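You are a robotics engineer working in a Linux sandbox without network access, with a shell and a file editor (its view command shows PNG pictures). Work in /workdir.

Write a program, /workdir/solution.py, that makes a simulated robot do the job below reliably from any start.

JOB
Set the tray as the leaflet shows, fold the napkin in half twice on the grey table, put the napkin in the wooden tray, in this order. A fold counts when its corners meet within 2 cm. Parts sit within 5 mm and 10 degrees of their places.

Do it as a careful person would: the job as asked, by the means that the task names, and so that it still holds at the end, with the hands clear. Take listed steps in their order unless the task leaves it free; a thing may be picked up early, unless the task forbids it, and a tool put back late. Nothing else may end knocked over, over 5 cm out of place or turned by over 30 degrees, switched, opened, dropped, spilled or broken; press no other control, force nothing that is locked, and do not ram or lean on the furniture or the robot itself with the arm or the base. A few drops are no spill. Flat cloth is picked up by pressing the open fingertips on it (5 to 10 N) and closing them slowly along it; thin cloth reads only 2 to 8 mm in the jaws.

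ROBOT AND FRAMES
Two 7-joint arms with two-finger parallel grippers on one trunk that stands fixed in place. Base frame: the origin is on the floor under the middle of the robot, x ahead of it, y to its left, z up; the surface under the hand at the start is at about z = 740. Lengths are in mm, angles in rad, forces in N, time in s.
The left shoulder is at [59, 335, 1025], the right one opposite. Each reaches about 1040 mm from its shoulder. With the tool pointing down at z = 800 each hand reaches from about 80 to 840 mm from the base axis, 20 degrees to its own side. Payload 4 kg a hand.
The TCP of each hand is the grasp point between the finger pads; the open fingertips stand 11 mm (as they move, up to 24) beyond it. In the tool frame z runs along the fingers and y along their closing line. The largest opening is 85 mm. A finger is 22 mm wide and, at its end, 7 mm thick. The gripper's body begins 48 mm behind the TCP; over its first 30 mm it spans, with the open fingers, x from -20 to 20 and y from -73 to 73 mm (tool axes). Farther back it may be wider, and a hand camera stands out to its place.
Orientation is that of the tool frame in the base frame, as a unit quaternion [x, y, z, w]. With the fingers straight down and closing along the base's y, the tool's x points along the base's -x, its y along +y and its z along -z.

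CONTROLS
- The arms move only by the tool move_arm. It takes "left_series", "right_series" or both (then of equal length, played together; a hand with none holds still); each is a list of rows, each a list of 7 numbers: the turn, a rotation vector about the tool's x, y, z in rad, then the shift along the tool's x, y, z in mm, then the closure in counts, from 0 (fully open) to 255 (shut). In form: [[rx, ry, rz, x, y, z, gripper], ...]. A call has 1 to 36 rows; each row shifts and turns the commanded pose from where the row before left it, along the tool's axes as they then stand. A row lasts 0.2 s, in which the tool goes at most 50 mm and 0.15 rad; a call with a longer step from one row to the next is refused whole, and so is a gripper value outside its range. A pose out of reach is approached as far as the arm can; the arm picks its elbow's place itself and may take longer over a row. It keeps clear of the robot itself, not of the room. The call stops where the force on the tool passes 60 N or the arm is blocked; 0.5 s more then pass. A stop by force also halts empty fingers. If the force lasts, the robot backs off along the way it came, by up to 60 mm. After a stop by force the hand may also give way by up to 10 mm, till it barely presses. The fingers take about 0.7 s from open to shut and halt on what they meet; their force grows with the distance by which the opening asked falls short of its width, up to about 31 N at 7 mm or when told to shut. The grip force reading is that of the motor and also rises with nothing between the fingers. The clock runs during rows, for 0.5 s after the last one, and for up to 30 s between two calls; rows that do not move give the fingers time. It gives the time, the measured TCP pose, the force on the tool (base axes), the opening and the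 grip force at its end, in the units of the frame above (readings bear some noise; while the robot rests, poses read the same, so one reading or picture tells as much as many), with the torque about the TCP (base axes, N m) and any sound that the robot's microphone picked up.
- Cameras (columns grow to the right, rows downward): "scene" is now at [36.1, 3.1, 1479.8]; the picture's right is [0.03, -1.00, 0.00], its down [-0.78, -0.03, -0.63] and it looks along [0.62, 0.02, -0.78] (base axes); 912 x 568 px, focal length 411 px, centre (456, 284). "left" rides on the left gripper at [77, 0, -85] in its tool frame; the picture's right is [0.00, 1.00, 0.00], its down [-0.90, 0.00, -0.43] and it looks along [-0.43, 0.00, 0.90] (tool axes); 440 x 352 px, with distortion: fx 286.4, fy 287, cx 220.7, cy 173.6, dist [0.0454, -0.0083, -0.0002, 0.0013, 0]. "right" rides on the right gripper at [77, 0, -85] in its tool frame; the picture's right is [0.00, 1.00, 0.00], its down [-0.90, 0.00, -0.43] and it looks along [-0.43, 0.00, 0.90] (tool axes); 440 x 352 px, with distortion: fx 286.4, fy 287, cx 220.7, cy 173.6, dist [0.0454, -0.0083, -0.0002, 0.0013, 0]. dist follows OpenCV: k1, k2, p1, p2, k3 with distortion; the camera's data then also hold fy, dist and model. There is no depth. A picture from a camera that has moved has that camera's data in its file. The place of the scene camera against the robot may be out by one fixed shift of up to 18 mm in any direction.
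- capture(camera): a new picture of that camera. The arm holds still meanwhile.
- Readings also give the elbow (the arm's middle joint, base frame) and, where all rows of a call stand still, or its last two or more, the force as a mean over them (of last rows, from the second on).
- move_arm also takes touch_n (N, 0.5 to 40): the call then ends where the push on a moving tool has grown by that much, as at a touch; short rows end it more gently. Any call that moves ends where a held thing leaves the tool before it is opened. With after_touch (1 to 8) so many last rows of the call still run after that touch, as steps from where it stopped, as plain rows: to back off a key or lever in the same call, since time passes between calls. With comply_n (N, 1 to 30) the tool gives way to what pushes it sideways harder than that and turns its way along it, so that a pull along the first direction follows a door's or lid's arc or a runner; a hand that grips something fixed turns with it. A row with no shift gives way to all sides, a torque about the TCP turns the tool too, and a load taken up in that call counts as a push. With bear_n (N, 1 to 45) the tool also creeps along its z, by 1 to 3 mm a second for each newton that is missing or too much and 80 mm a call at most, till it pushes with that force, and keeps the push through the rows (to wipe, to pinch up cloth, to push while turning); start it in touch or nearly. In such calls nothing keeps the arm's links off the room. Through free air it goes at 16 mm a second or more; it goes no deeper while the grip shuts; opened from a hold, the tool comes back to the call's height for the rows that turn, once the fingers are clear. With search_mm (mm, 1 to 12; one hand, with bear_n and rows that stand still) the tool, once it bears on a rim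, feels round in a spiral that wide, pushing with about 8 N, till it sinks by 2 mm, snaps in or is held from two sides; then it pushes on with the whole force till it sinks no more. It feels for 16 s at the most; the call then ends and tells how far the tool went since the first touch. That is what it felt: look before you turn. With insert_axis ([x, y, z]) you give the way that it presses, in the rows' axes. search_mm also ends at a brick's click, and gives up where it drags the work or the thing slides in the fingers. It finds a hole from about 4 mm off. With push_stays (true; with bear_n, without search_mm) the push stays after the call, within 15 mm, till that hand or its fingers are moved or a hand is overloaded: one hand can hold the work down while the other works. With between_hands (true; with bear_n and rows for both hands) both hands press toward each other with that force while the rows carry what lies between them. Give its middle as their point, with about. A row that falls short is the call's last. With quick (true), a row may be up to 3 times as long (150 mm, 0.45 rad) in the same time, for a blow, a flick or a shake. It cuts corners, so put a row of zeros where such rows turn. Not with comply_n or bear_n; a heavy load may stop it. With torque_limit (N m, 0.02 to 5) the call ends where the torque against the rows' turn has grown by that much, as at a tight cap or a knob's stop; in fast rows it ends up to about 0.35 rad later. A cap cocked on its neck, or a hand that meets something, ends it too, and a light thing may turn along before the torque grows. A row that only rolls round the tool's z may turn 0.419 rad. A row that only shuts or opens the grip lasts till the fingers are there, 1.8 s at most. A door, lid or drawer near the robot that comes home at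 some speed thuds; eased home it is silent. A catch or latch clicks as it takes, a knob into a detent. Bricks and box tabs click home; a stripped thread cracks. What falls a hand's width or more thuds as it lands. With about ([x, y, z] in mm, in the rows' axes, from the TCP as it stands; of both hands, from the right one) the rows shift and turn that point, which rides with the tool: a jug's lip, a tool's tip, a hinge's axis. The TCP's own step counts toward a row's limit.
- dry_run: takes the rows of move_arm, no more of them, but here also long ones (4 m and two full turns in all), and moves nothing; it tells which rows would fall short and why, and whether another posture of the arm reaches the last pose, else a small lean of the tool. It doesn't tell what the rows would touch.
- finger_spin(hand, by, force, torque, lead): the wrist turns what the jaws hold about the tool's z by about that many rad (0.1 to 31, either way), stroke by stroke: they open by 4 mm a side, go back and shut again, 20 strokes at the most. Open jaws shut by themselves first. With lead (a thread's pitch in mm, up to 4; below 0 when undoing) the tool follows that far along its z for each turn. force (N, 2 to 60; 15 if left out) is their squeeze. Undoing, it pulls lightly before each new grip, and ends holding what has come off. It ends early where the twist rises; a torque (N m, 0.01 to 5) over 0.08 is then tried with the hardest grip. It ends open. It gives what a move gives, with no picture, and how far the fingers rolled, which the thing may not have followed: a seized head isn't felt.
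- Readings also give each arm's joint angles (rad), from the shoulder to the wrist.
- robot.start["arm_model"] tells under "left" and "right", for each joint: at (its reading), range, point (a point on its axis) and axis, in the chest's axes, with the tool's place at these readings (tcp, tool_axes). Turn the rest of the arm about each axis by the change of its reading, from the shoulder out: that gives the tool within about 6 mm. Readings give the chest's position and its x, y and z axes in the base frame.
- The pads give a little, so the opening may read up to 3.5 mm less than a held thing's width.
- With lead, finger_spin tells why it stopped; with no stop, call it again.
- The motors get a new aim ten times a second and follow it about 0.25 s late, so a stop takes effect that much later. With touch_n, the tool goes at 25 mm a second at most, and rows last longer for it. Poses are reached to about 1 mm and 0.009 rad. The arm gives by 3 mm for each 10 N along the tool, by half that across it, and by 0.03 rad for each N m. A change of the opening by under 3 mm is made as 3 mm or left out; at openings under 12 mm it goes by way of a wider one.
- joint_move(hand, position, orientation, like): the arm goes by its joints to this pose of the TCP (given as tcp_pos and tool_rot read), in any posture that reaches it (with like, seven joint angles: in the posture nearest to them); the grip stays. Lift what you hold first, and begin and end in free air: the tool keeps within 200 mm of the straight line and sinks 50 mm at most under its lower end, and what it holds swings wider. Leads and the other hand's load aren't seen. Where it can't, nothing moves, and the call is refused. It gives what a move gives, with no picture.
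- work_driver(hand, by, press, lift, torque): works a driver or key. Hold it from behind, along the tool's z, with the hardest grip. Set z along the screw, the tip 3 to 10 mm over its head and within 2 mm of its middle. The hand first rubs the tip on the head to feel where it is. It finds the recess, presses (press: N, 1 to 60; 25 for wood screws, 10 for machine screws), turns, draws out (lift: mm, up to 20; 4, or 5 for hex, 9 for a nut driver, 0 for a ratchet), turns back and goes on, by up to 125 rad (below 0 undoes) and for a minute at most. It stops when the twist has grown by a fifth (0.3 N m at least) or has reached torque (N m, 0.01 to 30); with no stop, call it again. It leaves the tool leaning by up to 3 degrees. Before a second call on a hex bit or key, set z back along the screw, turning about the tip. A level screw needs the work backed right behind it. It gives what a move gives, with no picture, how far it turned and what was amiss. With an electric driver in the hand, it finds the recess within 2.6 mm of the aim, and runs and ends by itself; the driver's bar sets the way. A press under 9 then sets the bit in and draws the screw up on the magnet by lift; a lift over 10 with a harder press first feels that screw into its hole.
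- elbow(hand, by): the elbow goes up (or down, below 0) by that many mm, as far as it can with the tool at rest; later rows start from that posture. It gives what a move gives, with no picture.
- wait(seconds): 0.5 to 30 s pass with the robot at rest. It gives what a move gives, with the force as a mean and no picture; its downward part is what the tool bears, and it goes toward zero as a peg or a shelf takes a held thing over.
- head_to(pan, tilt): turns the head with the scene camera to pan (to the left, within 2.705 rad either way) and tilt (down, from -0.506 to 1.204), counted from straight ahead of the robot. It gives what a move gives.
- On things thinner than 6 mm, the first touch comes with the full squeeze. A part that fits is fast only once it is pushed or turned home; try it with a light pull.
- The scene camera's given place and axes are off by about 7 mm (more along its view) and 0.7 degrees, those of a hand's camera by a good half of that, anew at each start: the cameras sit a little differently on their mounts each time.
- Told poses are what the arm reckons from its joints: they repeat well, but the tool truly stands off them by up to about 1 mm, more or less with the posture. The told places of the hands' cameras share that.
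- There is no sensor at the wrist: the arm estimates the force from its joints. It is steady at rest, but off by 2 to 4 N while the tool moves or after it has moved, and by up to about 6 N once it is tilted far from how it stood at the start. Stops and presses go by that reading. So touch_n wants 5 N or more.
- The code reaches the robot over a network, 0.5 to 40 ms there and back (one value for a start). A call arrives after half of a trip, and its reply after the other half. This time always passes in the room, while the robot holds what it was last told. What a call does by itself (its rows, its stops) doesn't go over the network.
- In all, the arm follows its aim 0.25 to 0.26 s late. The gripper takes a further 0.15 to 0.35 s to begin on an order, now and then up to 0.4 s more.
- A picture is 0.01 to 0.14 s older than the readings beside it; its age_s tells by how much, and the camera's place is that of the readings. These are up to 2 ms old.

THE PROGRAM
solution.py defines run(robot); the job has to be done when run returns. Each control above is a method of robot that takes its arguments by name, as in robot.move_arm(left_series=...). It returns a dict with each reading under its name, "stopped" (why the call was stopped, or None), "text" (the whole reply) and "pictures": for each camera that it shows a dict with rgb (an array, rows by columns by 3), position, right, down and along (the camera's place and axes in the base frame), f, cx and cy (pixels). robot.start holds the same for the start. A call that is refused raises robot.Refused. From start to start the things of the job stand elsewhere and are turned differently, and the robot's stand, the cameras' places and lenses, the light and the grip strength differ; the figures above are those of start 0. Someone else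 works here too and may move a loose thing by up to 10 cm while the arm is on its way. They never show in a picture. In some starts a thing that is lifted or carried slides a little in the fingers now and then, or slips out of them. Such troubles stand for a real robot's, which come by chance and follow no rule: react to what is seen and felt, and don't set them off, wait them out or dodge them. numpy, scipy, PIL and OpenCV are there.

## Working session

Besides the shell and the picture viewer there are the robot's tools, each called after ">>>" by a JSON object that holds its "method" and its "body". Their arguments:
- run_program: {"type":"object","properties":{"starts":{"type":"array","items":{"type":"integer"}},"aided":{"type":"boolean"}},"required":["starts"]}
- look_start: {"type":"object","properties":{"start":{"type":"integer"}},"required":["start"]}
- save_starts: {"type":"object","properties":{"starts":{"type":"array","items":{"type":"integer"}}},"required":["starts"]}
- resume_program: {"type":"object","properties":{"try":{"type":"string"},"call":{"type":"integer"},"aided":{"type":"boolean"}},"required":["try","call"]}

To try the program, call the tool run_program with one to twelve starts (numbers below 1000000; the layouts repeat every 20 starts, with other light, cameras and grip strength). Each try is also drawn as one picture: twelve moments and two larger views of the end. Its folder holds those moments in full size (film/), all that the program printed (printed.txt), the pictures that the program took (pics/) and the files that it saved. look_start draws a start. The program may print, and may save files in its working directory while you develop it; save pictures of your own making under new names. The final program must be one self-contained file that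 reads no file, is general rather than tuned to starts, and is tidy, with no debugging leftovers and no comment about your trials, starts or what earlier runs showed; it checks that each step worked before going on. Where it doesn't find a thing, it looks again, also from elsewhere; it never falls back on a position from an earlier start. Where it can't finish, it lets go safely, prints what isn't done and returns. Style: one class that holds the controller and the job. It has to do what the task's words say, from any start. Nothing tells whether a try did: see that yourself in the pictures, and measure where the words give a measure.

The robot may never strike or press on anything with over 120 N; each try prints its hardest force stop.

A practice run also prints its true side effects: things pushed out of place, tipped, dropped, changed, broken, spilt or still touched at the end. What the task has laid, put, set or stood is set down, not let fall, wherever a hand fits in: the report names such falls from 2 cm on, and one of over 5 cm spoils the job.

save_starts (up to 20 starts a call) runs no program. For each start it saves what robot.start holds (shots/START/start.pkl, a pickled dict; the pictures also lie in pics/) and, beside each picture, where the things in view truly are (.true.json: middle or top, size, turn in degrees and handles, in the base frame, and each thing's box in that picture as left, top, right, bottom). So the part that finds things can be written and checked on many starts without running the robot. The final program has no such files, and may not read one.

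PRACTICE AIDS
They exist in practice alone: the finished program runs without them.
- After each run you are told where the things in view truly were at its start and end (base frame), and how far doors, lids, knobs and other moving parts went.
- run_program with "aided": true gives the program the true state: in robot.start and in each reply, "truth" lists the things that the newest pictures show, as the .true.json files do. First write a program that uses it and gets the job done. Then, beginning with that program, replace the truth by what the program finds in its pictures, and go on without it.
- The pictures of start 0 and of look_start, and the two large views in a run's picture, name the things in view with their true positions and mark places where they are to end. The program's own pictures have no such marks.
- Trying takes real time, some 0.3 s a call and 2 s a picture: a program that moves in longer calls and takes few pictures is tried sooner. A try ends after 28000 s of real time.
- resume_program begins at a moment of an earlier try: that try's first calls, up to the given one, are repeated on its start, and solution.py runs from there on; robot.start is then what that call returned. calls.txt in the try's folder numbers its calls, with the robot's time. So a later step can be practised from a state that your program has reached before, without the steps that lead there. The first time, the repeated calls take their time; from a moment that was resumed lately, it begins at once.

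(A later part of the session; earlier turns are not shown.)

View /workdir/view/a.png

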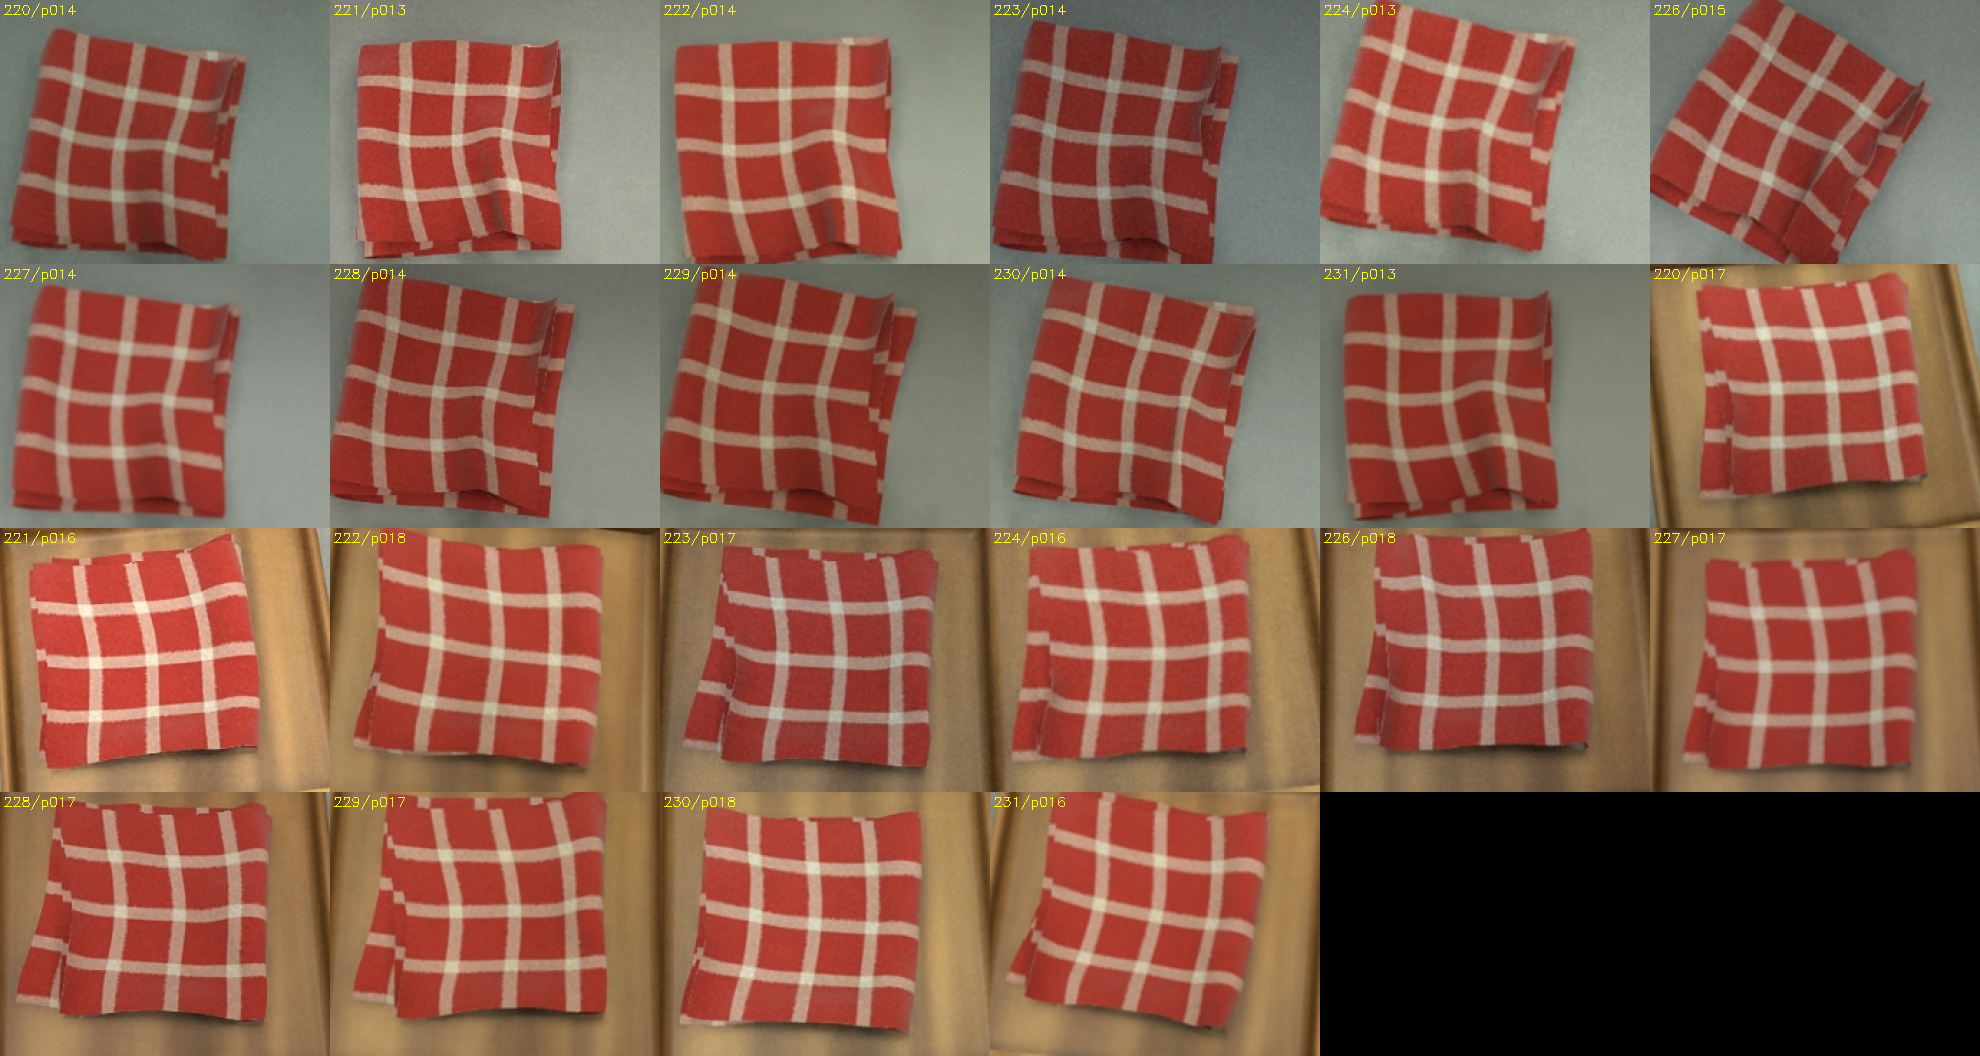

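```bash
cd /workdir; wc -l src/*.py; cat src/e_napkin.py
```

```text
  193 src/a_head.py
  112 src/b_motion.py
  179 src/c_vision.py
  443 src/d_tray.py
  124 src/dev.py
  351 src/e_napkin.py
   30 src/z_tail.py
 1432 total

    # ------------------------------------------------------------------ seeing the napkin

    @staticmethod
    def cloth_in(view):
        """Where the view shows the napkin, with its light stripes filled in."""
        kernel = np.ones((int(8 * view.scale) * 2 + 1,) * 2)
        return cv2.morphologyEx(np.uint8(view.hues["cloth"] & view.seen), cv2.MORPH_CLOSE, kernel)

    def outline(self, pic, around, reach, height=0.0):
        """The napkin as this picture shows it within reach of a place, or None.

        Its corners run near right, near left, far left, far right. Lengths are those of its
        right and left side, widths those of its near and far side.
        """
        view = self.overhead(pic, around - reach, around + reach)
        rims = cv2.findContours(self.cloth_in(view), cv2.RETR_EXTERNAL, cv2.CHAIN_APPROX_NONE)[0]
        rims = [rim for rim in rims if cv2.contourArea(rim) > (70 * view.scale) ** 2]
        if not rims:
            return None
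        i, j = max(rims, key=cv2.contourArea)[:, 0, ::-1].T
        foot = np.array([view.foot.real, view.foot.imag])
        points = foot + (view.low + np.c_[i, j] / view.scale - foot) * (1 - height / view.height)
        yaw = wrap(4 * np.radians(cv2.minAreaRect(np.float32(points))[2])) / 4
        axes = np.array([toward(yaw), left_of(toward(yaw))])
        corners = []
        for signs in ((-1, -1), (-1, 1), (1, 1), (1, -1)):
            out = points @ axes[:, :2].T * signs
            corners.append(out[out.sum(1) > out.sum(1).max() - 20].max(0) * signs @ axes + TABLE * Z)
        corners = np.array(corners)
        return Record(corners=corners, middle=corners.mean(0), view=view,
                      yaw=heading(corners[2:].sum(0) - corners[:2].sum(0)),
                      lengths=apart(corners[[0, 1]], corners[[3, 2]]), widths=apart(corners[[0, 3]], corners[[1, 2]]),
                      whole=cv2.erode(np.uint8(view.seen), np.ones((5, 5)), borderValue=0)[i, j].all())

    def spot_napkin(self):
        """The napkin's rough place, by the head's camera."""
        for pan in (0.3, 0.0, 0.6, -0.4):
            self.now = self.robot.head_to(pan=pan, tilt=0.95)
            napkin = self.outline(self.picture("scene"), np.array([self.front + 300, 100, TABLE]), 560)
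            if napkin:
                return napkin.middle
        raise RuntimeError("the napkin was not found")

    def see_napkin(self, around, distance, height=0.0):
        """Measures the napkin with the right camera, which looks again till it sees all of it."""
        for more in (0, 50, 50, 50, 0):
            target = around - 0.24 * distance * Y
            pic = self.look("right", target, distance, np.pi / 2 - heading(target - SHOULDER["right"]), 0.6)
            napkin = self.outline(pic, around, 320, height)
            if napkin and napkin.whole:
                return napkin
            around = napkin.middle if napkin else self.spot_napkin()
            distance = max(distance + more, 1.6 * napkin.widths.max() if napkin else 470)
        raise RuntimeError("the napkin could not be seen whole")

    @staticmethod
    def folds(napkin):
        """How often the napkin is neatly folded in half, by its outline; None if it lies otherwise."""
        for count, (length, width) in enumerate(NAPKIN / np.array([(1, 1), (1, 2), (2, 2)])):
            if abs(np.r_[napkin.lengths - length, napkin.widths - width]).max() < 20:
                return count
        return None

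    def lies_as_seen(self, napkin):
        """Whether the right camera still shows the napkin where it was measured."""
        view = self.overhead(self.picture("right"), napkin.middle - 220, napkin.middle + 220)
        at = (napkin.middle[:2] + grid(*[np.arange(-200, 200, 4)] * 2)) @ [1, 1j]
        at = at[self.sample(view, view.seen, at) & self.sample(napkin.view, napkin.view.seen, at)]
        before, now = (self.sample(each, self.cloth_in(each), at) for each in (napkin.view, view))
        return (before != now).sum() < 0.17 * before.sum()

    def far_side(self, strip):
        """The far right corner of the strip under its raised half, and how much farther the left one lies."""
        pic, corner = self.picture("right"), strip.corners[3]
        pic.gap = None
        view = self.overhead(pic, corner - (25, 25, 0), corner + (45, 140, 0))
        points = view.low + np.argwhere(self.cloth_in(view)) / view.scale
        left, out = points[points[:, 1] > corner[1] + 115], points @ (1, -1)
        if not len(left) or out.max() < corner @ (1, -1, 0) - 25:
            return corner, 0.0
        right = points[out > out.max() - 20]
        return np.array([right[:, 0].max(), right[:, 1].min(), TABLE]), left[:, 0].max() - right[:, 0].max()

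    # ------------------------------------------------------------------ handling cloth

    def reach(self, hand, point, axes, opening=0.0, sway=None):
        """The pose with the fingertips at the point, leant along sway as far as the arm needs."""
        sway = unit(flat(SHOULDER[hand] - point if sway is None else sway))
        for lean in sorted(np.arange(-1.2, 1.2, 0.02), key=abs):
            leant = tilted(axes, lean * sway)
            position = point - fingertip(opening) * leant[:, 2]
            if NEAREST < self.stretch(hand, position, leant) < FARTHEST:
                return position, leant
        raise RuntimeError(f"the napkin is out of the {hand} arm's reach")

    @staticmethod
    def lower_tip_at(point, axes, opening):
        """The pose with the lower one of the two fingertips at the point."""
        downward = -np.sign(axes[2, 1]) * axes[:, 1]
        return point - fingertip(opening) * axes[:, 2] - downward * opening / 2, axes

    def tips(self, hand):
        """Where the shut fingertips are."""
        position, axes = self.pose(hand)
        return position + fingertip(0) * axes[:, 2]

    def has_cloth(self, *hands):
        return all(self.opening(hand) > 0.8 for hand in hands)

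    def follow(self, stages, step):
        """Takes held cloth through stages, each a pose for one hand or both.

        Cloth that goes slack reads as a lost load; the hands then just go on.
        """
        for stage in stages:
            for _ in range(4):
                stopped = self.move({hand: [pose] for hand, pose in stage.items()}, step=step)
                if not stopped or "left the tool" not in stopped:
                    break
            if stopped or "out of reach" in self.now["text"]:
                raise RuntimeError(f"the arms could not go on with the napkin: {stopped or 'out of reach'}")

    def press(self, poses, opening):
        """Sets the open fingertips down from above these poses and bears on the cloth."""
        self.move({hand: [(position + 40 * Z, axes, opening), (position,), ()]
                   for hand, (position, axes) in poses.items()}, step=35)
        self.move({hand: [(None, None, None, 5)] for hand in poses}, bear_n=PRESS)

    def lift_off(self, *hands):
        self.move({hand: [(self.pose(hand)[0] + 100 * Z,), (None, None, OPEN)] for hand in hands})

    def drag(self, way, opening):
        """The left hand presses on the cloth and slides it along a way of points and yaws."""
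        poses = [self.reach("left", point + 9 * Z, tool(yaw), opening, toward(yaw)) for point, yaw in way]
        self.park("right")
        self.travel("left", poses[0][0] + 150 * Z, poses[0][1])
        self.press({"left": poses[0]}, opening)
        sunk = (self.pose("left")[0] - poses[0][0]) * Z
        self.go("left", *[(position + sunk, axes) for position, axes in poses[1:]], step=9, turn=0.05, bear_n=PRESS)
        self.lift_off("left")
        self.park("left")

    def pinch(self, poses):
        """Pinches up a tuck at each pose. After a miss it spreads the cloth out again."""
        openings = [*np.linspace(PINCH, 13, 9), 0]
        self.press(poses, PINCH)
        self.move({hand: [(None, None, opening) for opening in openings[1:]] + [(None, None, None, 2)]
                   for hand in poses}, bear_n=PRESS)
        if self.has_cloth(*poses):
            return True
        self.move({hand: [(None, None, opening) for opening in openings[-2::-1]] for hand in poses}, bear_n=PRESS)
        self.lift_off(*poses)
        return False

    def clamp(self, y):
        """The right hand takes the corners that stand over the table's edge at y, by their faces."""
        def pose(ahead, height, opening=64):
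            return self.lower_tip_at(point + ahead * toward(CLAMP_HEADING) + height * Z, axes, opening) + (opening,)

        point, axes = np.array([self.front - 16, y + CLAMP_DEPTH, TABLE]), pointing(CLAMP_HEADING, CLAMP_LEAN)
        self.travel("right", pose(-40, 140)[0], axes, most_twist=np.pi / 2)
        if not (self.go("right", pose(-42, -5), pose(-42, -38)) or self.go("right", pose(-6, -38), pose(0, -2), step=12)):
            self.go("right", *[pose(0, -2, opening) for opening in np.repeat((48, 32, 16), 2)], (None, None, 0))
            if self.has_cloth("right"):
                return True
        self.go("right", pose(0, -12, 30), pose(-42, -12, 30), pose(-42, 140, OPEN))
        return False

    def unclamp(self, *way):
        """Opens the right hand over its lower finger and draws that out by these shifts."""
        start, axes = self.tips("right"), self.pose("right")[1]
        self.go("right", self.lower_tip_at(start, axes, 14), (None, None, 14))
        self.go("right", *[self.lower_tip_at(start + shift, axes, 14) for shift in way], step=9)
        self.grip("right", OPEN)

    # ------------------------------------------------------------------ folding the napkin

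    def place_for_folding(self, napkin):
        """Middle and yaw for the open napkin at which the hands reach its near and far side."""
        near, y, yaw = napkin.corners[:2].mean(0), self.lane + 120, 0.1
        reach = SHOULDER["right"][0] - 15 + np.sqrt((FARTHEST - 17) ** 2 - (y - SHOULDER["right"][1]) ** 2)
        return np.array([max(self.front + 20, min(near[0], reach)), y, TABLE]) + NAPKIN / 2 * toward(yaw), yaw

    def shift_napkin(self, napkin, middle, yaw):
        """Drags the open napkin there, by the spot at which it also turns most nearly as it should."""
        plans = []
        for spot in np.r_[-125 + 1j * np.arange(-110, 70, 10), np.arange(-110, 30, 10) - 125j]:
            start = napkin.middle + abs(spot) * toward(np.angle(spot) + napkin.yaw)
            shift = middle + abs(spot) * toward(np.angle(spot) + yaw) - start
            turned = napkin.yaw
            for _ in range(10):
                lever = abs(spot) * left_of(toward(np.angle(spot) + turned))
                turned += lever @ shift / 10 / ((0.383 * NAPKIN) ** 2 + abs(spot) ** 2)
            cost = abs(turned - yaw) - 0.1 * unit(start - napkin.middle) @ unit(shift)
            plans.append((cost, [(start, napkin.yaw), (start + shift, turned)]))
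        self.drag(min(plans, key=lambda plan: plan[0])[1], 50)

    def fold_first(self, napkin):
        """Lifts the open napkin by its middle line, so that it hangs in half, and lays it down so."""
        def stage(middle, yaw, height):
            return {hand: self.reach(hand, middle + side * (half + 2) * toward(yaw) + height * Z, tool(yaw), sway=X)
                    for hand, side in zip(HANDS, (1, -1))}

        middle, yaw = napkin.middle, napkin.yaw
        half, hang = napkin.lengths.mean() / 2 - 15, (NAPKIN - PINCH) / 2
        poses = {hand: self.reach(hand, middle + side * half * toward(yaw) + 10 * Z, tool(yaw), PINCH, toward(yaw))
                 for hand, side in zip(HANDS, (1, -1))}
        self.travel("left", poses["left"][0] + 150 * Z, poses["left"][1])
        self.travel("right", poses["right"][0] + 140 * Z - 110 * Y, poses["right"][1])
        if not self.lies_as_seen(napkin) or not self.pinch(poses):
            return
        self.follow([stage(middle, yaw, height) for height in (30, hang + 30)], 15)
        edge = np.array([max(self.front + 5, 290) + NAPKIN / 2, max(self.lane - 20, 100), TABLE])
        arc = ((-5, hang + 25), (10, hang), (60, hang - 35), (hang + 2, 30), (hang + 15, 12), (hang + 25, 8))
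        self.follow([stage(edge + y * Y, 0, height) for y, height in arc], 13)
        self.move({hand: [(None, None, 30)] for hand in HANDS})
        self.follow([stage(edge + (hang + 45) * Y, 0, height) for height in (50, 90)], 20)
        self.go("right", (self.pose("right")[0] + 80 * Z - 150 * Y, None, OPEN), step=35)
        self.grip("left", OPEN)

    def pull_over_edge(self, strip):
        """The left hand pulls the strip by its tuck till the near corners overhang. Gives the strip then."""
        self.go("left", (self.pose("left")[0] + 8 * Z,))
        for _ in range(3):
            strip = self.see_napkin(strip.middle, 310)
            near, far = strip.corners[[0, 3]]
            short = (far - (NAPKIN + 2) * unit(far - near))[0] - (self.front - OVERHANG)
            if short < 4:
                break
            tuck = flat(self.tips("left")) + short * (0.4 * Y - X) + (TABLE + 8) * Z
            self.follow([{"left": self.reach("left", tuck, self.pose("left")[1], sway=X)}], 9)
        return strip

    def fold_second(self, strip):
        """Turns the strip's near half over like a page: the left hand holds the crease, the right the corners."""
        def stage(point, turn, lead=0.0):
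            right = pointing(CLAMP_HEADING, CLAMP_LEAN) @ Rotation.from_rotvec(0.86 * turn * Z).as_matrix()
            tuck = point + (20 * np.cos(turn) + 15 * turn / np.pi + lead, span, -20 * np.sin(turn) - 5 * (turn > 3))
            return {"right": self.reach("right", point, right),
                    "left": self.reach("left", tuck, tilted(tool(np.pi / 2), 0.2 * turn / np.pi * X), sway=X)}

        along = unit(strip.corners[3] - strip.corners[0])
        point = strip.corners[0] + (PINCH / 2 + 1) * along + (NAPKIN / 2 - 16) * left_of(along)
        pose = self.reach("left", point + 9 * Z, tool(heading(left_of(along))), PINCH, left_of(along))
        self.travel("left", pose[0] + 150 * Z, pose[1])
        if not self.pinch({"left": pose}):
            return
        for _ in range(2):
            strip = self.pull_over_edge(strip)
            if self.clamp(strip.corners[0, 1] + 1):
                break
        else:
            raise RuntimeError("the napkin's corners could not be taken")
        start, depth = flat(self.tips("right")) + TABLE * Z, CLAMP_DEPTH + 7
        span, length = self.tips("left")[1] - start[1] + 3, strip.corners[3, 0] - start[0]
        rise = ((10, 40, 0.3), (0.2 * length, 100, 0.9), (0.4 * length, 125, 1.5), (0.6 * length, 115, 2.1))
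        self.follow([stage(start + x * X + height * Z, turn) for x, height, turn in rise], 15)
        fall = ((-77, 75, 2.6), (-42, 35, 2.9))
        self.follow([stage(strip.corners[3] + (x, depth, height), turn) for x, height, turn in fall], 12)
        corner, slant = self.far_side(strip)
        self.follow([stage(corner + (-BACK, depth, 15), np.pi, slant + BACK - 22)], 12)
        self.smooth_tuck()
        self.unclamp(4 * Z - 43 * toward(CLAMP_HEADING), 70 * Z - 55 * toward(CLAMP_HEADING))
        self.lift_off("left")

    def smooth_tuck(self):
        """The left hand lets its tuck go and strokes it flat, just above the cloth below."""
        def pose(x, height):
            return self.reach("left", tuck + x * X + (9 + height) * Z, tool(np.pi / 2), sway=X)

        tuck, position = flat(self.tips("left")) + TABLE * Z, self.pose("left")[0]
        self.go("left", (position + 6 * Z,), (None, None, 40), (position + 45 * Z,))
        self.go("left", (*pose(-25, 40), 0), (None, None, None, 2))
        self.go("left", pose(-25, 0), (None, None, None, 2), pose(65, 0), step=8)

    def fold_napkin(self):
        """Folds till the napkin lies in quarters, looking after each move."""
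        tray = self.on_tray(*box(0, 0, 380, 230, 0, corner=0).T[:3])
        self.lane = max(self.holder.at[1] + 100, tray[:, 1].max() + 45)
        self.park("left")
        napkin = self.see_napkin(self.spot_napkin(), 470)
        for _ in range(9):
            folds, around, distance = self.folds(napkin), napkin.middle, 470
            if folds == 2:
                self.napkin = napkin
                return
            if folds == 1:
                self.fold_second(napkin)
                around, distance = self.tips("left") * (X + Y) + np.array([-100, -60, TABLE]), 280
            elif folds == 0:
                around, yaw = self.place_for_folding(napkin)
                if apart(around, napkin.middle) > 30 or abs(yaw - napkin.yaw) > 0.2:
                    self.shift_napkin(napkin, around, yaw)
                else:
                    self.fold_first(napkin)
                    around, distance = self.tips("left") * Y + np.array([max(self.front, 285) + 155, -100, TABLE]), 310
            else:
                break
            self.park("left")
            napkin = self.see_napkin(around, distance)
        raise RuntimeError("the napkin does not lie neatly folded")

    # ------------------------------------------------------------------ stowing the napkin

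    def slide_to_edge(self, square, turn):
        """Slides the folded napkin, turning it, till its near side overhangs. Gives it as it then lies."""
        goal = np.array([self.front - OVERHANG - 6 + NAPKIN / 4, max(self.lane + 100, 220), TABLE])
        for _ in range(3):
            start = square.corners[3] + (NAPKIN / 4 + 3) * np.sqrt(2) * toward(square.yaw + 3 * np.pi / 4)
            if not turn and abs(start - goal)[0] < 7 and abs(square.yaw) < 0.15:
                break
            yaws = np.linspace(0, turn - square.yaw, 6) - turn / 2
            self.drag([(point + 12 * left_of(toward(yaw)), yaw)
                       for point, yaw in zip(np.linspace(start, goal, 6), yaws)], 80)
            square, turn = self.see_napkin(goal, 280), 0
        return square

    def lay_in_tray(self):
        """Lifts the clamped napkin by its corners and lays it down across the compartment."""
        def stage(point, direction, lean):
            return {"right": self.reach("right", point, pointing(direction, lean))}

        hang, start = 185, flat(self.tips("right")) + TABLE * Z
        aloft = start + 70 * unit(X + Y) + (hang + 110) * Z
        self.follow([stage(start + x * unit(X + Y) + height * Z, CLAMP_HEADING, CLAMP_LEAN)
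                     for x, height in ((15, 35), (60, 130))] + [stage(aloft, 1.15, 1.1)], 18)
        self.travel("right", *stage(aloft, 0.7, 0.5)["right"])  # by the joints, as the wrist passes straight
        yaw = wrap(2 * self.tray.yaw + np.pi) / 2
        end = self.on_tray(*COMPARTMENT, TRAY_FLOOR) - 38 * toward(yaw) + 66 * left_of(toward(yaw))
        arc = ((hang + 12, hang + 100, 0.3), (hang + 12, hang + 10, 0.3), (hang, hang, 0.3),
               (hang - 45, hang - 35, 0.3), (20, 32, 0.5), (0, 12, 0.5))
        stages = [stage(end + x * toward(yaw - np.pi / 4) + height * Z, yaw - 0.2, lean) for x, height, lean in arc]
        self.follow(stages[:2], 22)
        self.follow(stages[2:], 13)
        self.unclamp(*[height * Z - x * toward(yaw - 0.2) for x, height in ((25, 6), (50, 35), (50, 90))])

    def stow_napkin(self):
        """Carries the folded napkin into the tray's compartment by its four loose corners."""
        square = self.napkin
        for turn in (-np.pi / 2, 0, 0):
            square = self.slide_to_edge(square, turn)
            if self.clamp(square.corners[0, 1] + 3):
                break
            square = self.see_napkin(square.middle, 280)
        else:
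            raise RuntimeError("the folded napkin could not be taken")
        self.lay_in_tray()
        square = self.see_napkin(self.on_tray(*COMPARTMENT, 0), 280, TRAY_FLOOR)
        if self.folds(square) != 2 or self.off_tray(square.corners).max() > 0:
            raise RuntimeError("the napkin does not lie neatly in the tray")
```

```bash
cd /workdir; cat src/a_head.py src/b_motion.py; cat tools/mk2.sh; cat exp/o3.py exp/o4.py exp/n4.py
```

```text
"""Set the breakfast tray, fold the napkin in half twice and lay it in the tray.

Lengths are in mm, angles in rad, forces in N; places are in the robot's base frame.
"""
from dataclasses import dataclass
from operator import itemgetter
from types import SimpleNamespace as Record

import cv2
import numpy as np
from scipy.ndimage import map_coordinates
from scipy.optimize import least_squares
from scipy.spatial.transform import Rotation

X, Y, Z = np.eye(3)
TABLE = 740.0

# The robot.
HANDS = ("left", "right")
SHOULDER = {"left": np.array([59, 335, 1025.0]), "right": np.array([59, -335, 1025.0])}
UPPER_ARM, FOREARM, HAND = 420.8, 314.3, 309.0
NEAREST, FARTHEST = 265.0, 712.0  # usable distances from shoulder to wrist
CAMERA_AT, CAMERA_AXIS = np.array([77, 0, -85.0]), np.array([-0.43, 0, 0.903])
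OPEN = 85.0


def unit(v):
    return np.asarray(v, float) / np.linalg.norm(v)


def flat(v):
    return np.array([v[0], v[1], 0.0])


def left_of(v):
    return np.array([-v[1], v[0], 0.0])


def heading(v):
    return np.arctan2(v[1], v[0])


def toward(angle):
    return np.array([np.cos(angle), np.sin(angle), 0.0])


def wrap(angle):
    return (angle + np.pi) % (2 * np.pi) - np.pi


def apart(a, b):
    """Level distance between points."""
    return np.linalg.norm(np.asarray(a)[..., :2] - np.asarray(b)[..., :2], axis=-1)


def grid(*axes):
    return np.stack(np.meshgrid(*axes, indexing="ij"), -1).reshape(-1, len(axes)).astype(float)


def tool(yaw, lean=0.0, side=0.0):
    """Tool axes: fingers down, camera toward yaw, leaning away from the camera and sideways."""
    c, s = np.cos(yaw), np.sin(yaw)
    return np.array([[c, s, 0], [s, -c, 0], [0, 0, -1]]) @ Rotation.from_rotvec([side, lean, 0]).as_matrix()


def tool_angles(axes):
    """Yaw, lean and side of these tool axes."""
    up = axes.T @ -Z
    axis = np.cross(up, Z)
    tilt = axis * np.arctan2(np.linalg.norm(axis), up[2]) / max(np.linalg.norm(axis), 1e-9)
    upright = axes @ Rotation.from_rotvec(-tilt).as_matrix()
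    return np.array([heading(upright[:, 0]), tilt[1], tilt[0]])


def tilted(axes, lean):
    """The axes with the wrist leant along a level vector, by its length."""
    return Rotation.from_rotvec(np.cross(Z, flat(lean))).as_matrix() @ axes


def pointing(direction, lean):
    """Tool axes with the fingers leaning out toward a direction, one of them above the other."""
    return tilted(tool(direction + np.pi / 2), -lean * toward(direction))


def fingertip(opening):
    """How far the fingertips stand beyond the TCP."""
    return np.sqrt(56.8 ** 2 - (37 - (OPEN - opening) / 2) ** 2) - 32


def ring(x, y, rx, ry, height, count=20):
    """Points of an ellipse, each as x, y, height and the angle of its outward normal."""
    a = np.arange(count) * 2 * np.pi / count
    normal = np.arctan2(rx * np.sin(a), ry * np.cos(a))
    return np.c_[x + rx * np.cos(a), y + ry * np.sin(a), np.full(count, height), normal]


def circles(*sizes):
    return np.vstack([np.zeros((0, 4))] + [ring(0, 0, r, r, height) for r, height in sizes])


def box(x, y, length, width, height, step=7, corner=3):
    """Points of a rectangle without its rounded corners, in the form that ring gives."""
    def spread(size):
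        return np.linspace(corner - size / 2, size / 2 - corner, max(2, round(size / step)))
    points = []
    for s in (-1, 1):
        points += [(x + t, y + s * width / 2, height, s * np.pi / 2) for t in spread(length)]
        points += [(x + s * length / 2, y + t, height, (1 - s) * np.pi / 2) for t in spread(width)]
    return np.array(points)


# The tray, in its own frame: x toward the insert, y toward the row of pots.
POT_PLACES = {"mustard pot": (150, 78.5), "pepper pot": (100, 78.5), "salt pot": (50, 78.5)}
CUP_PLACES = ((62, 2.3), (62, -71.8))
SPOON_PLACES = ((118, -32.8), (158, -32.8))
COMPARTMENT, INSERT_EDGE = (-80, 0), 21
SIDINGS = grid([-145, -15], [-48, 48])  # places in the compartment for a part that is in the way
TRAY_FLOOR, RECESS_FLOOR, INSERT_TOP, TRAY_RIM = 8.0, 12.0, 16.0, 22.0
LID_SEAT, EGG_SEAT, HOLDER_SEAT = 27.0, 16.0, 4.0  # heights above the foot of what bears them
RECESSES = np.vstack([ring(*at, 18, 18, INSERT_TOP, 24) for at in POT_PLACES.values()]
                     + [ring(*at, 24.5, 24.5, INSERT_TOP, 24) for at in CUP_PLACES]
                     + [box(*at, 27, 114, INSERT_TOP, corner=9) for at in SPOON_PLACES])


@dataclass
class Shape:
    """How a kind of thing looks and how it is gripped; heights count from its foot."""
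    hue: str
    rims: np.ndarray  # edges that show when it is upright
    height: float
    discs: list  # x and radius of the discs that stand for it as an obstacle
    body: list = None  # radius and height along the profile of a round thing
    seam: list = None  # those of a line round it that tells its ends apart
    spots: np.ndarray = None  # points of any other thing that have its hue
    width: float = 0.0  # between the fingers
    pivot: float = 13.0  # height of the grip, which a tilt is taken to be about
    offset: float = 0.0  # of the grip along its x

    @property
    def sinking(self):
        """How much lower the pivot is when the thing lies on its side."""
        return self.pivot - self.width / 2


SHAPES = {
    "cup": Shape("blue", circles((20.4, 35.5), (11, 15)), 36, [(0, 24)], width=48, pivot=28,
                 body=[(23, 35.5), (21, 0)]),
    "mustard": Shape("red", circles((17.4, 33.5), (14.1, 33.5)), 34, [(0, 17.5)], width=35, pivot=25,
                     body=[(17, 34), (13, 0)]),
    "egg": Shape("grey", circles(), 56, [(0, 21.5)], width=43, pivot=30,
                 body=[(2.5, 55.5), (7.5, 53.7), (12.1, 50.3), (16.1, 45.4), (19.2, 39.3), (21.1, 32.5),
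                       (21.7, 25.3), (20.9, 18.9), (18.9, 13), (15.7, 7.8), (11.6, 3.7), (6.8, 0.9)]),
    "shaker": Shape("grey", circles((11.1, 56)), 57, [(0, 15)], width=30, pivot=36,
                    body=[(10.8, 57.3), (14.3, 53.5), (15.2, 47), (13.4, 0)], seam=[(15, 44.3)]),
    "lid": Shape("red", np.vstack([ring(0, 0, 17.3, 17.3, 8, 32), ring(0, 0, 7, 7, 21, 8)]), 28, [(0, 17.5)],
                 width=14, pivot=21, spots=circles((12, 10))),
    "spoon": Shape("yellow", np.vstack([ring(37, 0, 15.5, 11, 6), box(-20.5, 0, 64, 12, 14)]), 16,
                   [(-45, 8), (-30, 8), (-15, 8), (3, 8), (37, 14)], width=12, offset=-8,
                   spots=box(-20.5, 0, 54, 4, 16)),
    "holder": Shape("grey", box(0, 0, 132, 60, 18, corner=10), 18, [(x, 33) for x in (-42, -14, 14, 42)],
                    spots=box(0, 0, 120, 50, 18, 30)),
    "tray": Shape("wood", np.vstack([RECESSES[::3], box(0, 0, 380, 230, TRAY_RIM - 3, 20, 20)]), TRAY_RIM, [],
                  spots=box(0, 0, 320, 170, INSERT_TOP, 60, 20)),
}
PART_COUNTS = {"cup": 2, "mustard": 1, "lid": 1, "spoon": 2, "egg": 2, "shaker": 2}
GOOD_MATCH = {"cup": 0.3, "mustard": 0.4, "lid": 0.42, "spoon": 0.4, "egg": 0.35, "shaker": 0.3}
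GOOD_LYING_MATCH = 0.43
LEAST_TILT = 0.12  # an egg that leans less counts as upright

# The napkin.
NAPKIN = 303.0  # length of a side
PINCH, PRESS = 45.0, 8.0  # opening and force for pinching up a tuck
OVERHANG = 26.0  # how far corners stand over the table's edge to be clamped
CLAMP_DEPTH = 28.0  # how far the fingertips pass them
CLAMP_HEADING, CLAMP_LEAN = np.pi / 2 - 0.2, 0.9


class BreakfastJob:
    """The controller and the job. A step that cannot be finished raises RuntimeError."""

    def __init__(self, robot):
        self.robot = robot
        self.now = robot.start
        self.asked = dict.fromkeys(HANDS, OPEN)  # the opening last asked of each gripper
        self.mount = {camera: np.zeros(6) for camera in HANDS + ("scene",)}  # camera corrections
        self.grey = {}  # the table's colour in each camera
        self.front = None  # x of the table's front edge
        self.tray = None
        self.holder = None
        self.parts = []
        self.napkin = None
        self.lane = None  # y from which on the table is free for the napkin

    # ------------------------------------------------------------------ motion

    def pose(self, hand):
        return (np.array(self.now[hand + "_tcp_pos"], float),
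                Rotation.from_quat(self.now[hand + "_tool_rot"]).as_matrix())

    def opening(self, hand):
        return self.now[hand + "_gripper_width"]

    def waypoints(self, hand, way):
        """States (position, tool angles, opening) from the present one along the way.

        A waypoint is (position, axes, opening, least number of rows); what is None or left
        out stays. The yaw keeps within half a turn of the arm's direction, as the wrist does.
        """
        last = [*self.pose(hand), self.asked[hand]]
        states = []
        for point in [()] + list(way):
            for i, value in enumerate(point[:3]):
                if value is not None:
                    last[i] = value
            angles, arm = tool_angles(last[1]), heading(last[0] - SHOULDER[hand])
            angles[0] = arm + wrap(angles[0] - arm)
            states.append(np.r_[last[0], angles, last[2]])
        return states

    def move(self, ways, step=25.0, turn=0.12, **options):
        """Moves each hand along its way, in step with the other. Tells why it stopped, if so."""
        states = {hand: self.waypoints(hand, way) for hand, way in ways.items()}
        rows = {hand: [] for hand in ways}
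        for i, points in enumerate(zip(*ways.values())):
            changes = np.array([path[i + 1] - path[i] for path in states.values()])
            count = int(np.ceil(max(np.linalg.norm(changes[:, :3], axis=1).max() / step,
                                    np.linalg.norm(changes[:, 3:6], axis=1).max() / turn,
                                    *[point[3] if len(point) > 3 else 1 for point in points])))
            for hand, path in states.items():
                between = np.linspace(path[i], path[i + 1], count + 1)
                for a, b in zip(between, between[1:]):
                    axes = tool(*a[3:6])
                    spin = Rotation.from_matrix(axes.T @ tool(*b[3:6])).as_rotvec()
                    closure = np.clip(3 * (OPEN - b[6]), 0, 255)
                    rows[hand].append(np.r_[spin, axes.T @ (b[:3] - a[:3]), closure].tolist())
        for hand, path in states.items():
            self.asked[hand] = path[-1][6]
        for i in range(0, len(next(iter(rows.values()))), 36):
            series = {hand + "_series": its[i:i + 36] for hand, its in rows.items()}
            self.now = self.robot.move_arm(**series, **options)
            if self.now["stopped"]:
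                return self.now["stopped"]
        return None

    def go(self, hand, *way, **options):
        return self.move({hand: way}, **options)

    def grip(self, hand, opening):
        self.go(hand, (None, None, opening))

    @staticmethod
    def stretch(hand, position, axes):
        return np.linalg.norm(position - HAND * axes[:, 2] - SHOULDER[hand])

    @staticmethod
    def posture(hand, position, axes, most_twist=np.pi):
        """Joint angles near this pose with the elbow straight above the arm's line.

        The wrist bends the other way where the forearm would twist by more than most_twist.
        """
        wrist = position - HAND * axes[:, 2] - SHOULDER[hand]
        span = np.clip(np.linalg.norm(wrist), NEAREST - 20, UPPER_ARM + FOREARM - 2)
        arm, mirror = heading(wrist), 1 if hand == "right" else -1
        lift = (np.arctan2(np.hypot(*wrist[:2]), wrist[2])
                - np.arccos((UPPER_ARM ** 2 + span ** 2 - FOREARM ** 2) / (2 * UPPER_ARM * span)))
        bend = np.arccos((span ** 2 - UPPER_ARM ** 2 - FOREARM ** 2) / (2 * UPPER_ARM * FOREARM))
        rest = Rotation.from_euler("ZY", [arm, lift + bend]).inv() * Rotation.from_matrix(axes)
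        twist, pitch, roll = rest.as_euler("ZYZ")
        if abs(twist) > most_twist:
            twist, pitch, roll = wrap(twist + np.pi), -pitch, roll + np.pi
        return np.array([mirror * arm, lift, 0, bend, -mirror * twist, pitch, mirror * wrap(np.pi - roll)])

    def travel(self, hand, position, axes, most_twist=2.2):
        """Takes a hand to a pose through the free air above everything on the table."""
        safe = TABLE + 155
        here = self.pose(hand)[0]
        if here[2] < safe - 5:
            self.go(hand, (flat(here) + safe * Z,), step=35)
        above = flat(position) + max(position[2], safe) * Z
        try:
            self.now = self.robot.joint_move(hand=hand, position=above.tolist(),
                                             orientation=Rotation.from_matrix(axes).as_quat().tolist(),
                                             like=self.posture(hand, above, axes, most_twist).tolist())
            stopped = self.now["stopped"]
        except self.robot.Refused:
            stopped = self.go(hand, (above, axes), step=40)
        if not stopped and position[2] < safe:
            stopped = self.go(hand, (position, axes), step=35)
        if stopped:
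            raise RuntimeError(f"the {hand} arm was stopped on its way: {stopped}")

    def park(self, hand):
        """Stretches the arm out high at its own side, clear of the other and of the head's view."""
        self.travel(hand, np.array([740, SHOULDER[hand][1], 1140]), tool(0, 0.95))

    def viewpoint(self, hand, target, distance, yaw=0.0, lean=0.3):
        """A pose in reach with the camera aimed at the target; yaw counts from the arm's direction."""
        outward = unit(flat(target - SHOULDER[hand]))
        for extra in sorted(np.arange(-0.8, 0.9, 0.04), key=abs):
            axes = tilted(tool(heading(outward) + yaw, lean), -extra * outward)
            position = target - axes @ (CAMERA_AXIS * distance + CAMERA_AT)
            if NEAREST + 35 < self.stretch(hand, position, axes) < FARTHEST - 10:
                break
        return position, axes

#!/bin/bash
cd /workdir; cat src/[a-z]_*.py > src/final.txt; cat src/final.txt src/dev.py $1 > solution.py; python3 -m py_compile solution.py
def mark(s,t):
    s.robot.capture(camera='scene'); K=s.nap()
    if K is None: return
    if not hasattr(s,'K0'):
        s.up=np.argsort(K[:,0])[:2]; s.lo=np.argsort(K[:,0])[2:]; s.K0=K[s.lo].mean(0); s.trace=['seen%d,%d'%tuple((s.strip.corners[3]-s.K0)[:2].round()),'y%.2f'%s.strip.yaw]; return
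    s.trace.append('%s %d,%d,%d'%(t,*(K[s.up].mean(0)-K[s.lo].mean(0)).round())); d=K[s.lo].mean(0)-s.K0
    if abs(d).max()>1.5: s.trace.append('L%d,%d'%tuple(d[:2].round())); s.K0=K[s.lo].mean(0)
_pull=Dev.pull_over_edge; _sm=Dev.smooth_tuck
def pull(s,st): s.strip=_pull(s,st); mark(s,''); return s.strip
def smooth(s):
    mark(s,'held'); s.robot.capture(camera='right'); s.robot.capture(camera='left'); log('O p%d'%(s.robot.k-2)); _sm(s); mark(s,'str'); s.robot.capture(camera='right'); s.f2=1
def unclamp(self,*way):
    if not getattr(self,'f2',0): return BreakfastJob.unclamp(self,*way)
    self.f2=0
    start, axes = self.tips("right"), self.pose("right")[1]
    self.go("right", self.lower_tip_at(start, axes, 14), (None, None, 14)); mark(self,'open')
    self.go("right", self.lower_tip_at(start + way[0], axes, 14), step=9); mark(self,'out'); self.robot.capture(camera='right')
    self.go("right", self.lower_tip_at(start + way[1], axes, 14), step=9); mark(self,'up'); self.robot.capture(camera='right')
    self.grip("right", OPEN); log('T',*self.trace)
Dev.pull_over_edge=pull; Dev.smooth_tuck=smooth; Dev.unclamp=unclamp
AWAY=True
_fs=Dev.far_side
def fs(s,st):
    c,sl=_fs(s,st); mark(s,'fall'); s.trace.append('far%d,%d sl%d(%d)'%(*(c-s.K0)[:2].round(),sl,st.corners[2,0]-st.corners[3,0])); return c,sl
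Dev.far_side=fs
def smooth(s):
    mark(s,'held'); s.robot.capture(camera='right'); log('O p%d'%(s.robot.k-1)); _sm(s); log('T',*s.trace[2:])
Dev.smooth_tuck=smooth
def lay(self):
    def stage(point, direction, bend, angle):
        return {"right": self.reach("right", point, tilted(pointing(direction, np.pi/2), angle*toward(direction+bend)))}
    hang, start = 185, flat(self.tips("right")) + TABLE * Z
    aloft = start + 70 * unit(X + Y) + (hang + 110) * Z
    self.follow([stage(start + x * unit(X + Y) + height * Z, CLAMP_HEADING, 0, np.pi/2-CLAMP_LEAN)
                 for x, height in ((15, 35), (60, 130))] + [stage(aloft, 1.15, 0, 0.47)], 18)
    self.travel("right", *(stage(aloft, 0.2, B, 1.5) if B else stage(aloft,0.7,0,1.07))["right"])
    yaw = wrap(2 * self.tray.yaw + np.pi) / 2; A=1.45 if B else 1.27
    end = self.on_tray(*COMPARTMENT, TRAY_FLOOR) - (38+5*bool(B)) * toward(yaw) + (66-8*bool(B)) * left_of(toward(yaw))
    arc = ((hang + 12+D, hang + 100, B, A), (hang + 12+D, hang + 10, B, A), (hang+D, hang, B, A),
           (hang - 45+D, hang - 35, B, A), (55+D,67,B,A-0.15),(20+D*.7, 32, B/2, 1.1), (0, 12, 0, 1.07))
    stages = [stage(end + x * toward(yaw - (0.9 if B else np.pi / 4)) + height * Z, yaw - (0.3 if B else 0.2), b, a) for x, height, b, a in arc]
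    self.follow(stages[:2], 22)
    self.follow(stages[2:], 13)
    self.unclamp(*[height * Z - x * toward(yaw - 0.2) for x, height in ((25, 6), (50, 35), (50, 90))])
Dev.lay_in_tray=lay; Dev.unclamp=BreakfastJob.unclamp
BACK=[25,19][START%2]
B,D=[(0,0),(0,30),(-0.6,30)][START%3]
log('PAR  ',BACK,B,D)
import glob
def quick(s):
    s.robot.quiet=1; T=lambda n:[t for t in s.robot.start['truth'] if t['name']==n]
    fs=sorted(glob.glob('/workdir/runs/050_start%d/p0[01]*.pkl'%START)); ks=[pickle.load(open(f,'rb')) for f in fs]
    k=[k for k in ks if k['camera']=='right' and k['mount'].any()][-1]; s.mount['right']=k['mount']; s.grey['right']=k['grey']
    s.front=T('grey table')[0]['top'][0]-345; t=T('breakfast tray')[0]; h=T('pulp holder')[0]
    s.learn_grey([s.picture('scene')],(s.front+20,-350),(s.front+130,400))
    s.tray=Record(at=np.r_[t['centre'][:2],TABLE],yaw=np.radians(t['yaw'])); s.holder=Record(kind='holder',at=np.r_[h['centre'][:2],TABLE],yaw=np.radians(h['yaw']),tilt=0); lane=h['centre'][1]+100
    jobs=[(np.array(T('mustard lid')[0]['centre']),752,s.on_tray(135,0,33),12)]
    jobs+=[(np.array(e['centre']),e['centre'][2]-10,s.on_tray(62,2-74*i,29),43) for i,e in enumerate(T('boiled egg'))]
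    s.park('left')
    for c,z,q,w in jobs:
        if c[1]<lane-90: continue
        R=tool(heading(c-SHOULDER['right']),0.3); p=np.r_[c[:2],z]-fingertip(w)*R[:,2]
        s.travel('right',p+Z*150,R); s.go('right',(p+Z*60,R,w+25),(p,),(None,None,w-8,4),(p+Z*100,),step=35)
        R=tool(0,0.3); p=q-fingertip(w)*R[:,2]; s.go('right',(p+Z*80,R),(p,),(None,None,w+25,4),(p+Z*100,),(None,None,OPEN),step=35)
    s.park('right'); s.find_things=s.set_tray=lambda:0
def main(s):
    quick(s); s.run()
AWAY=False
```

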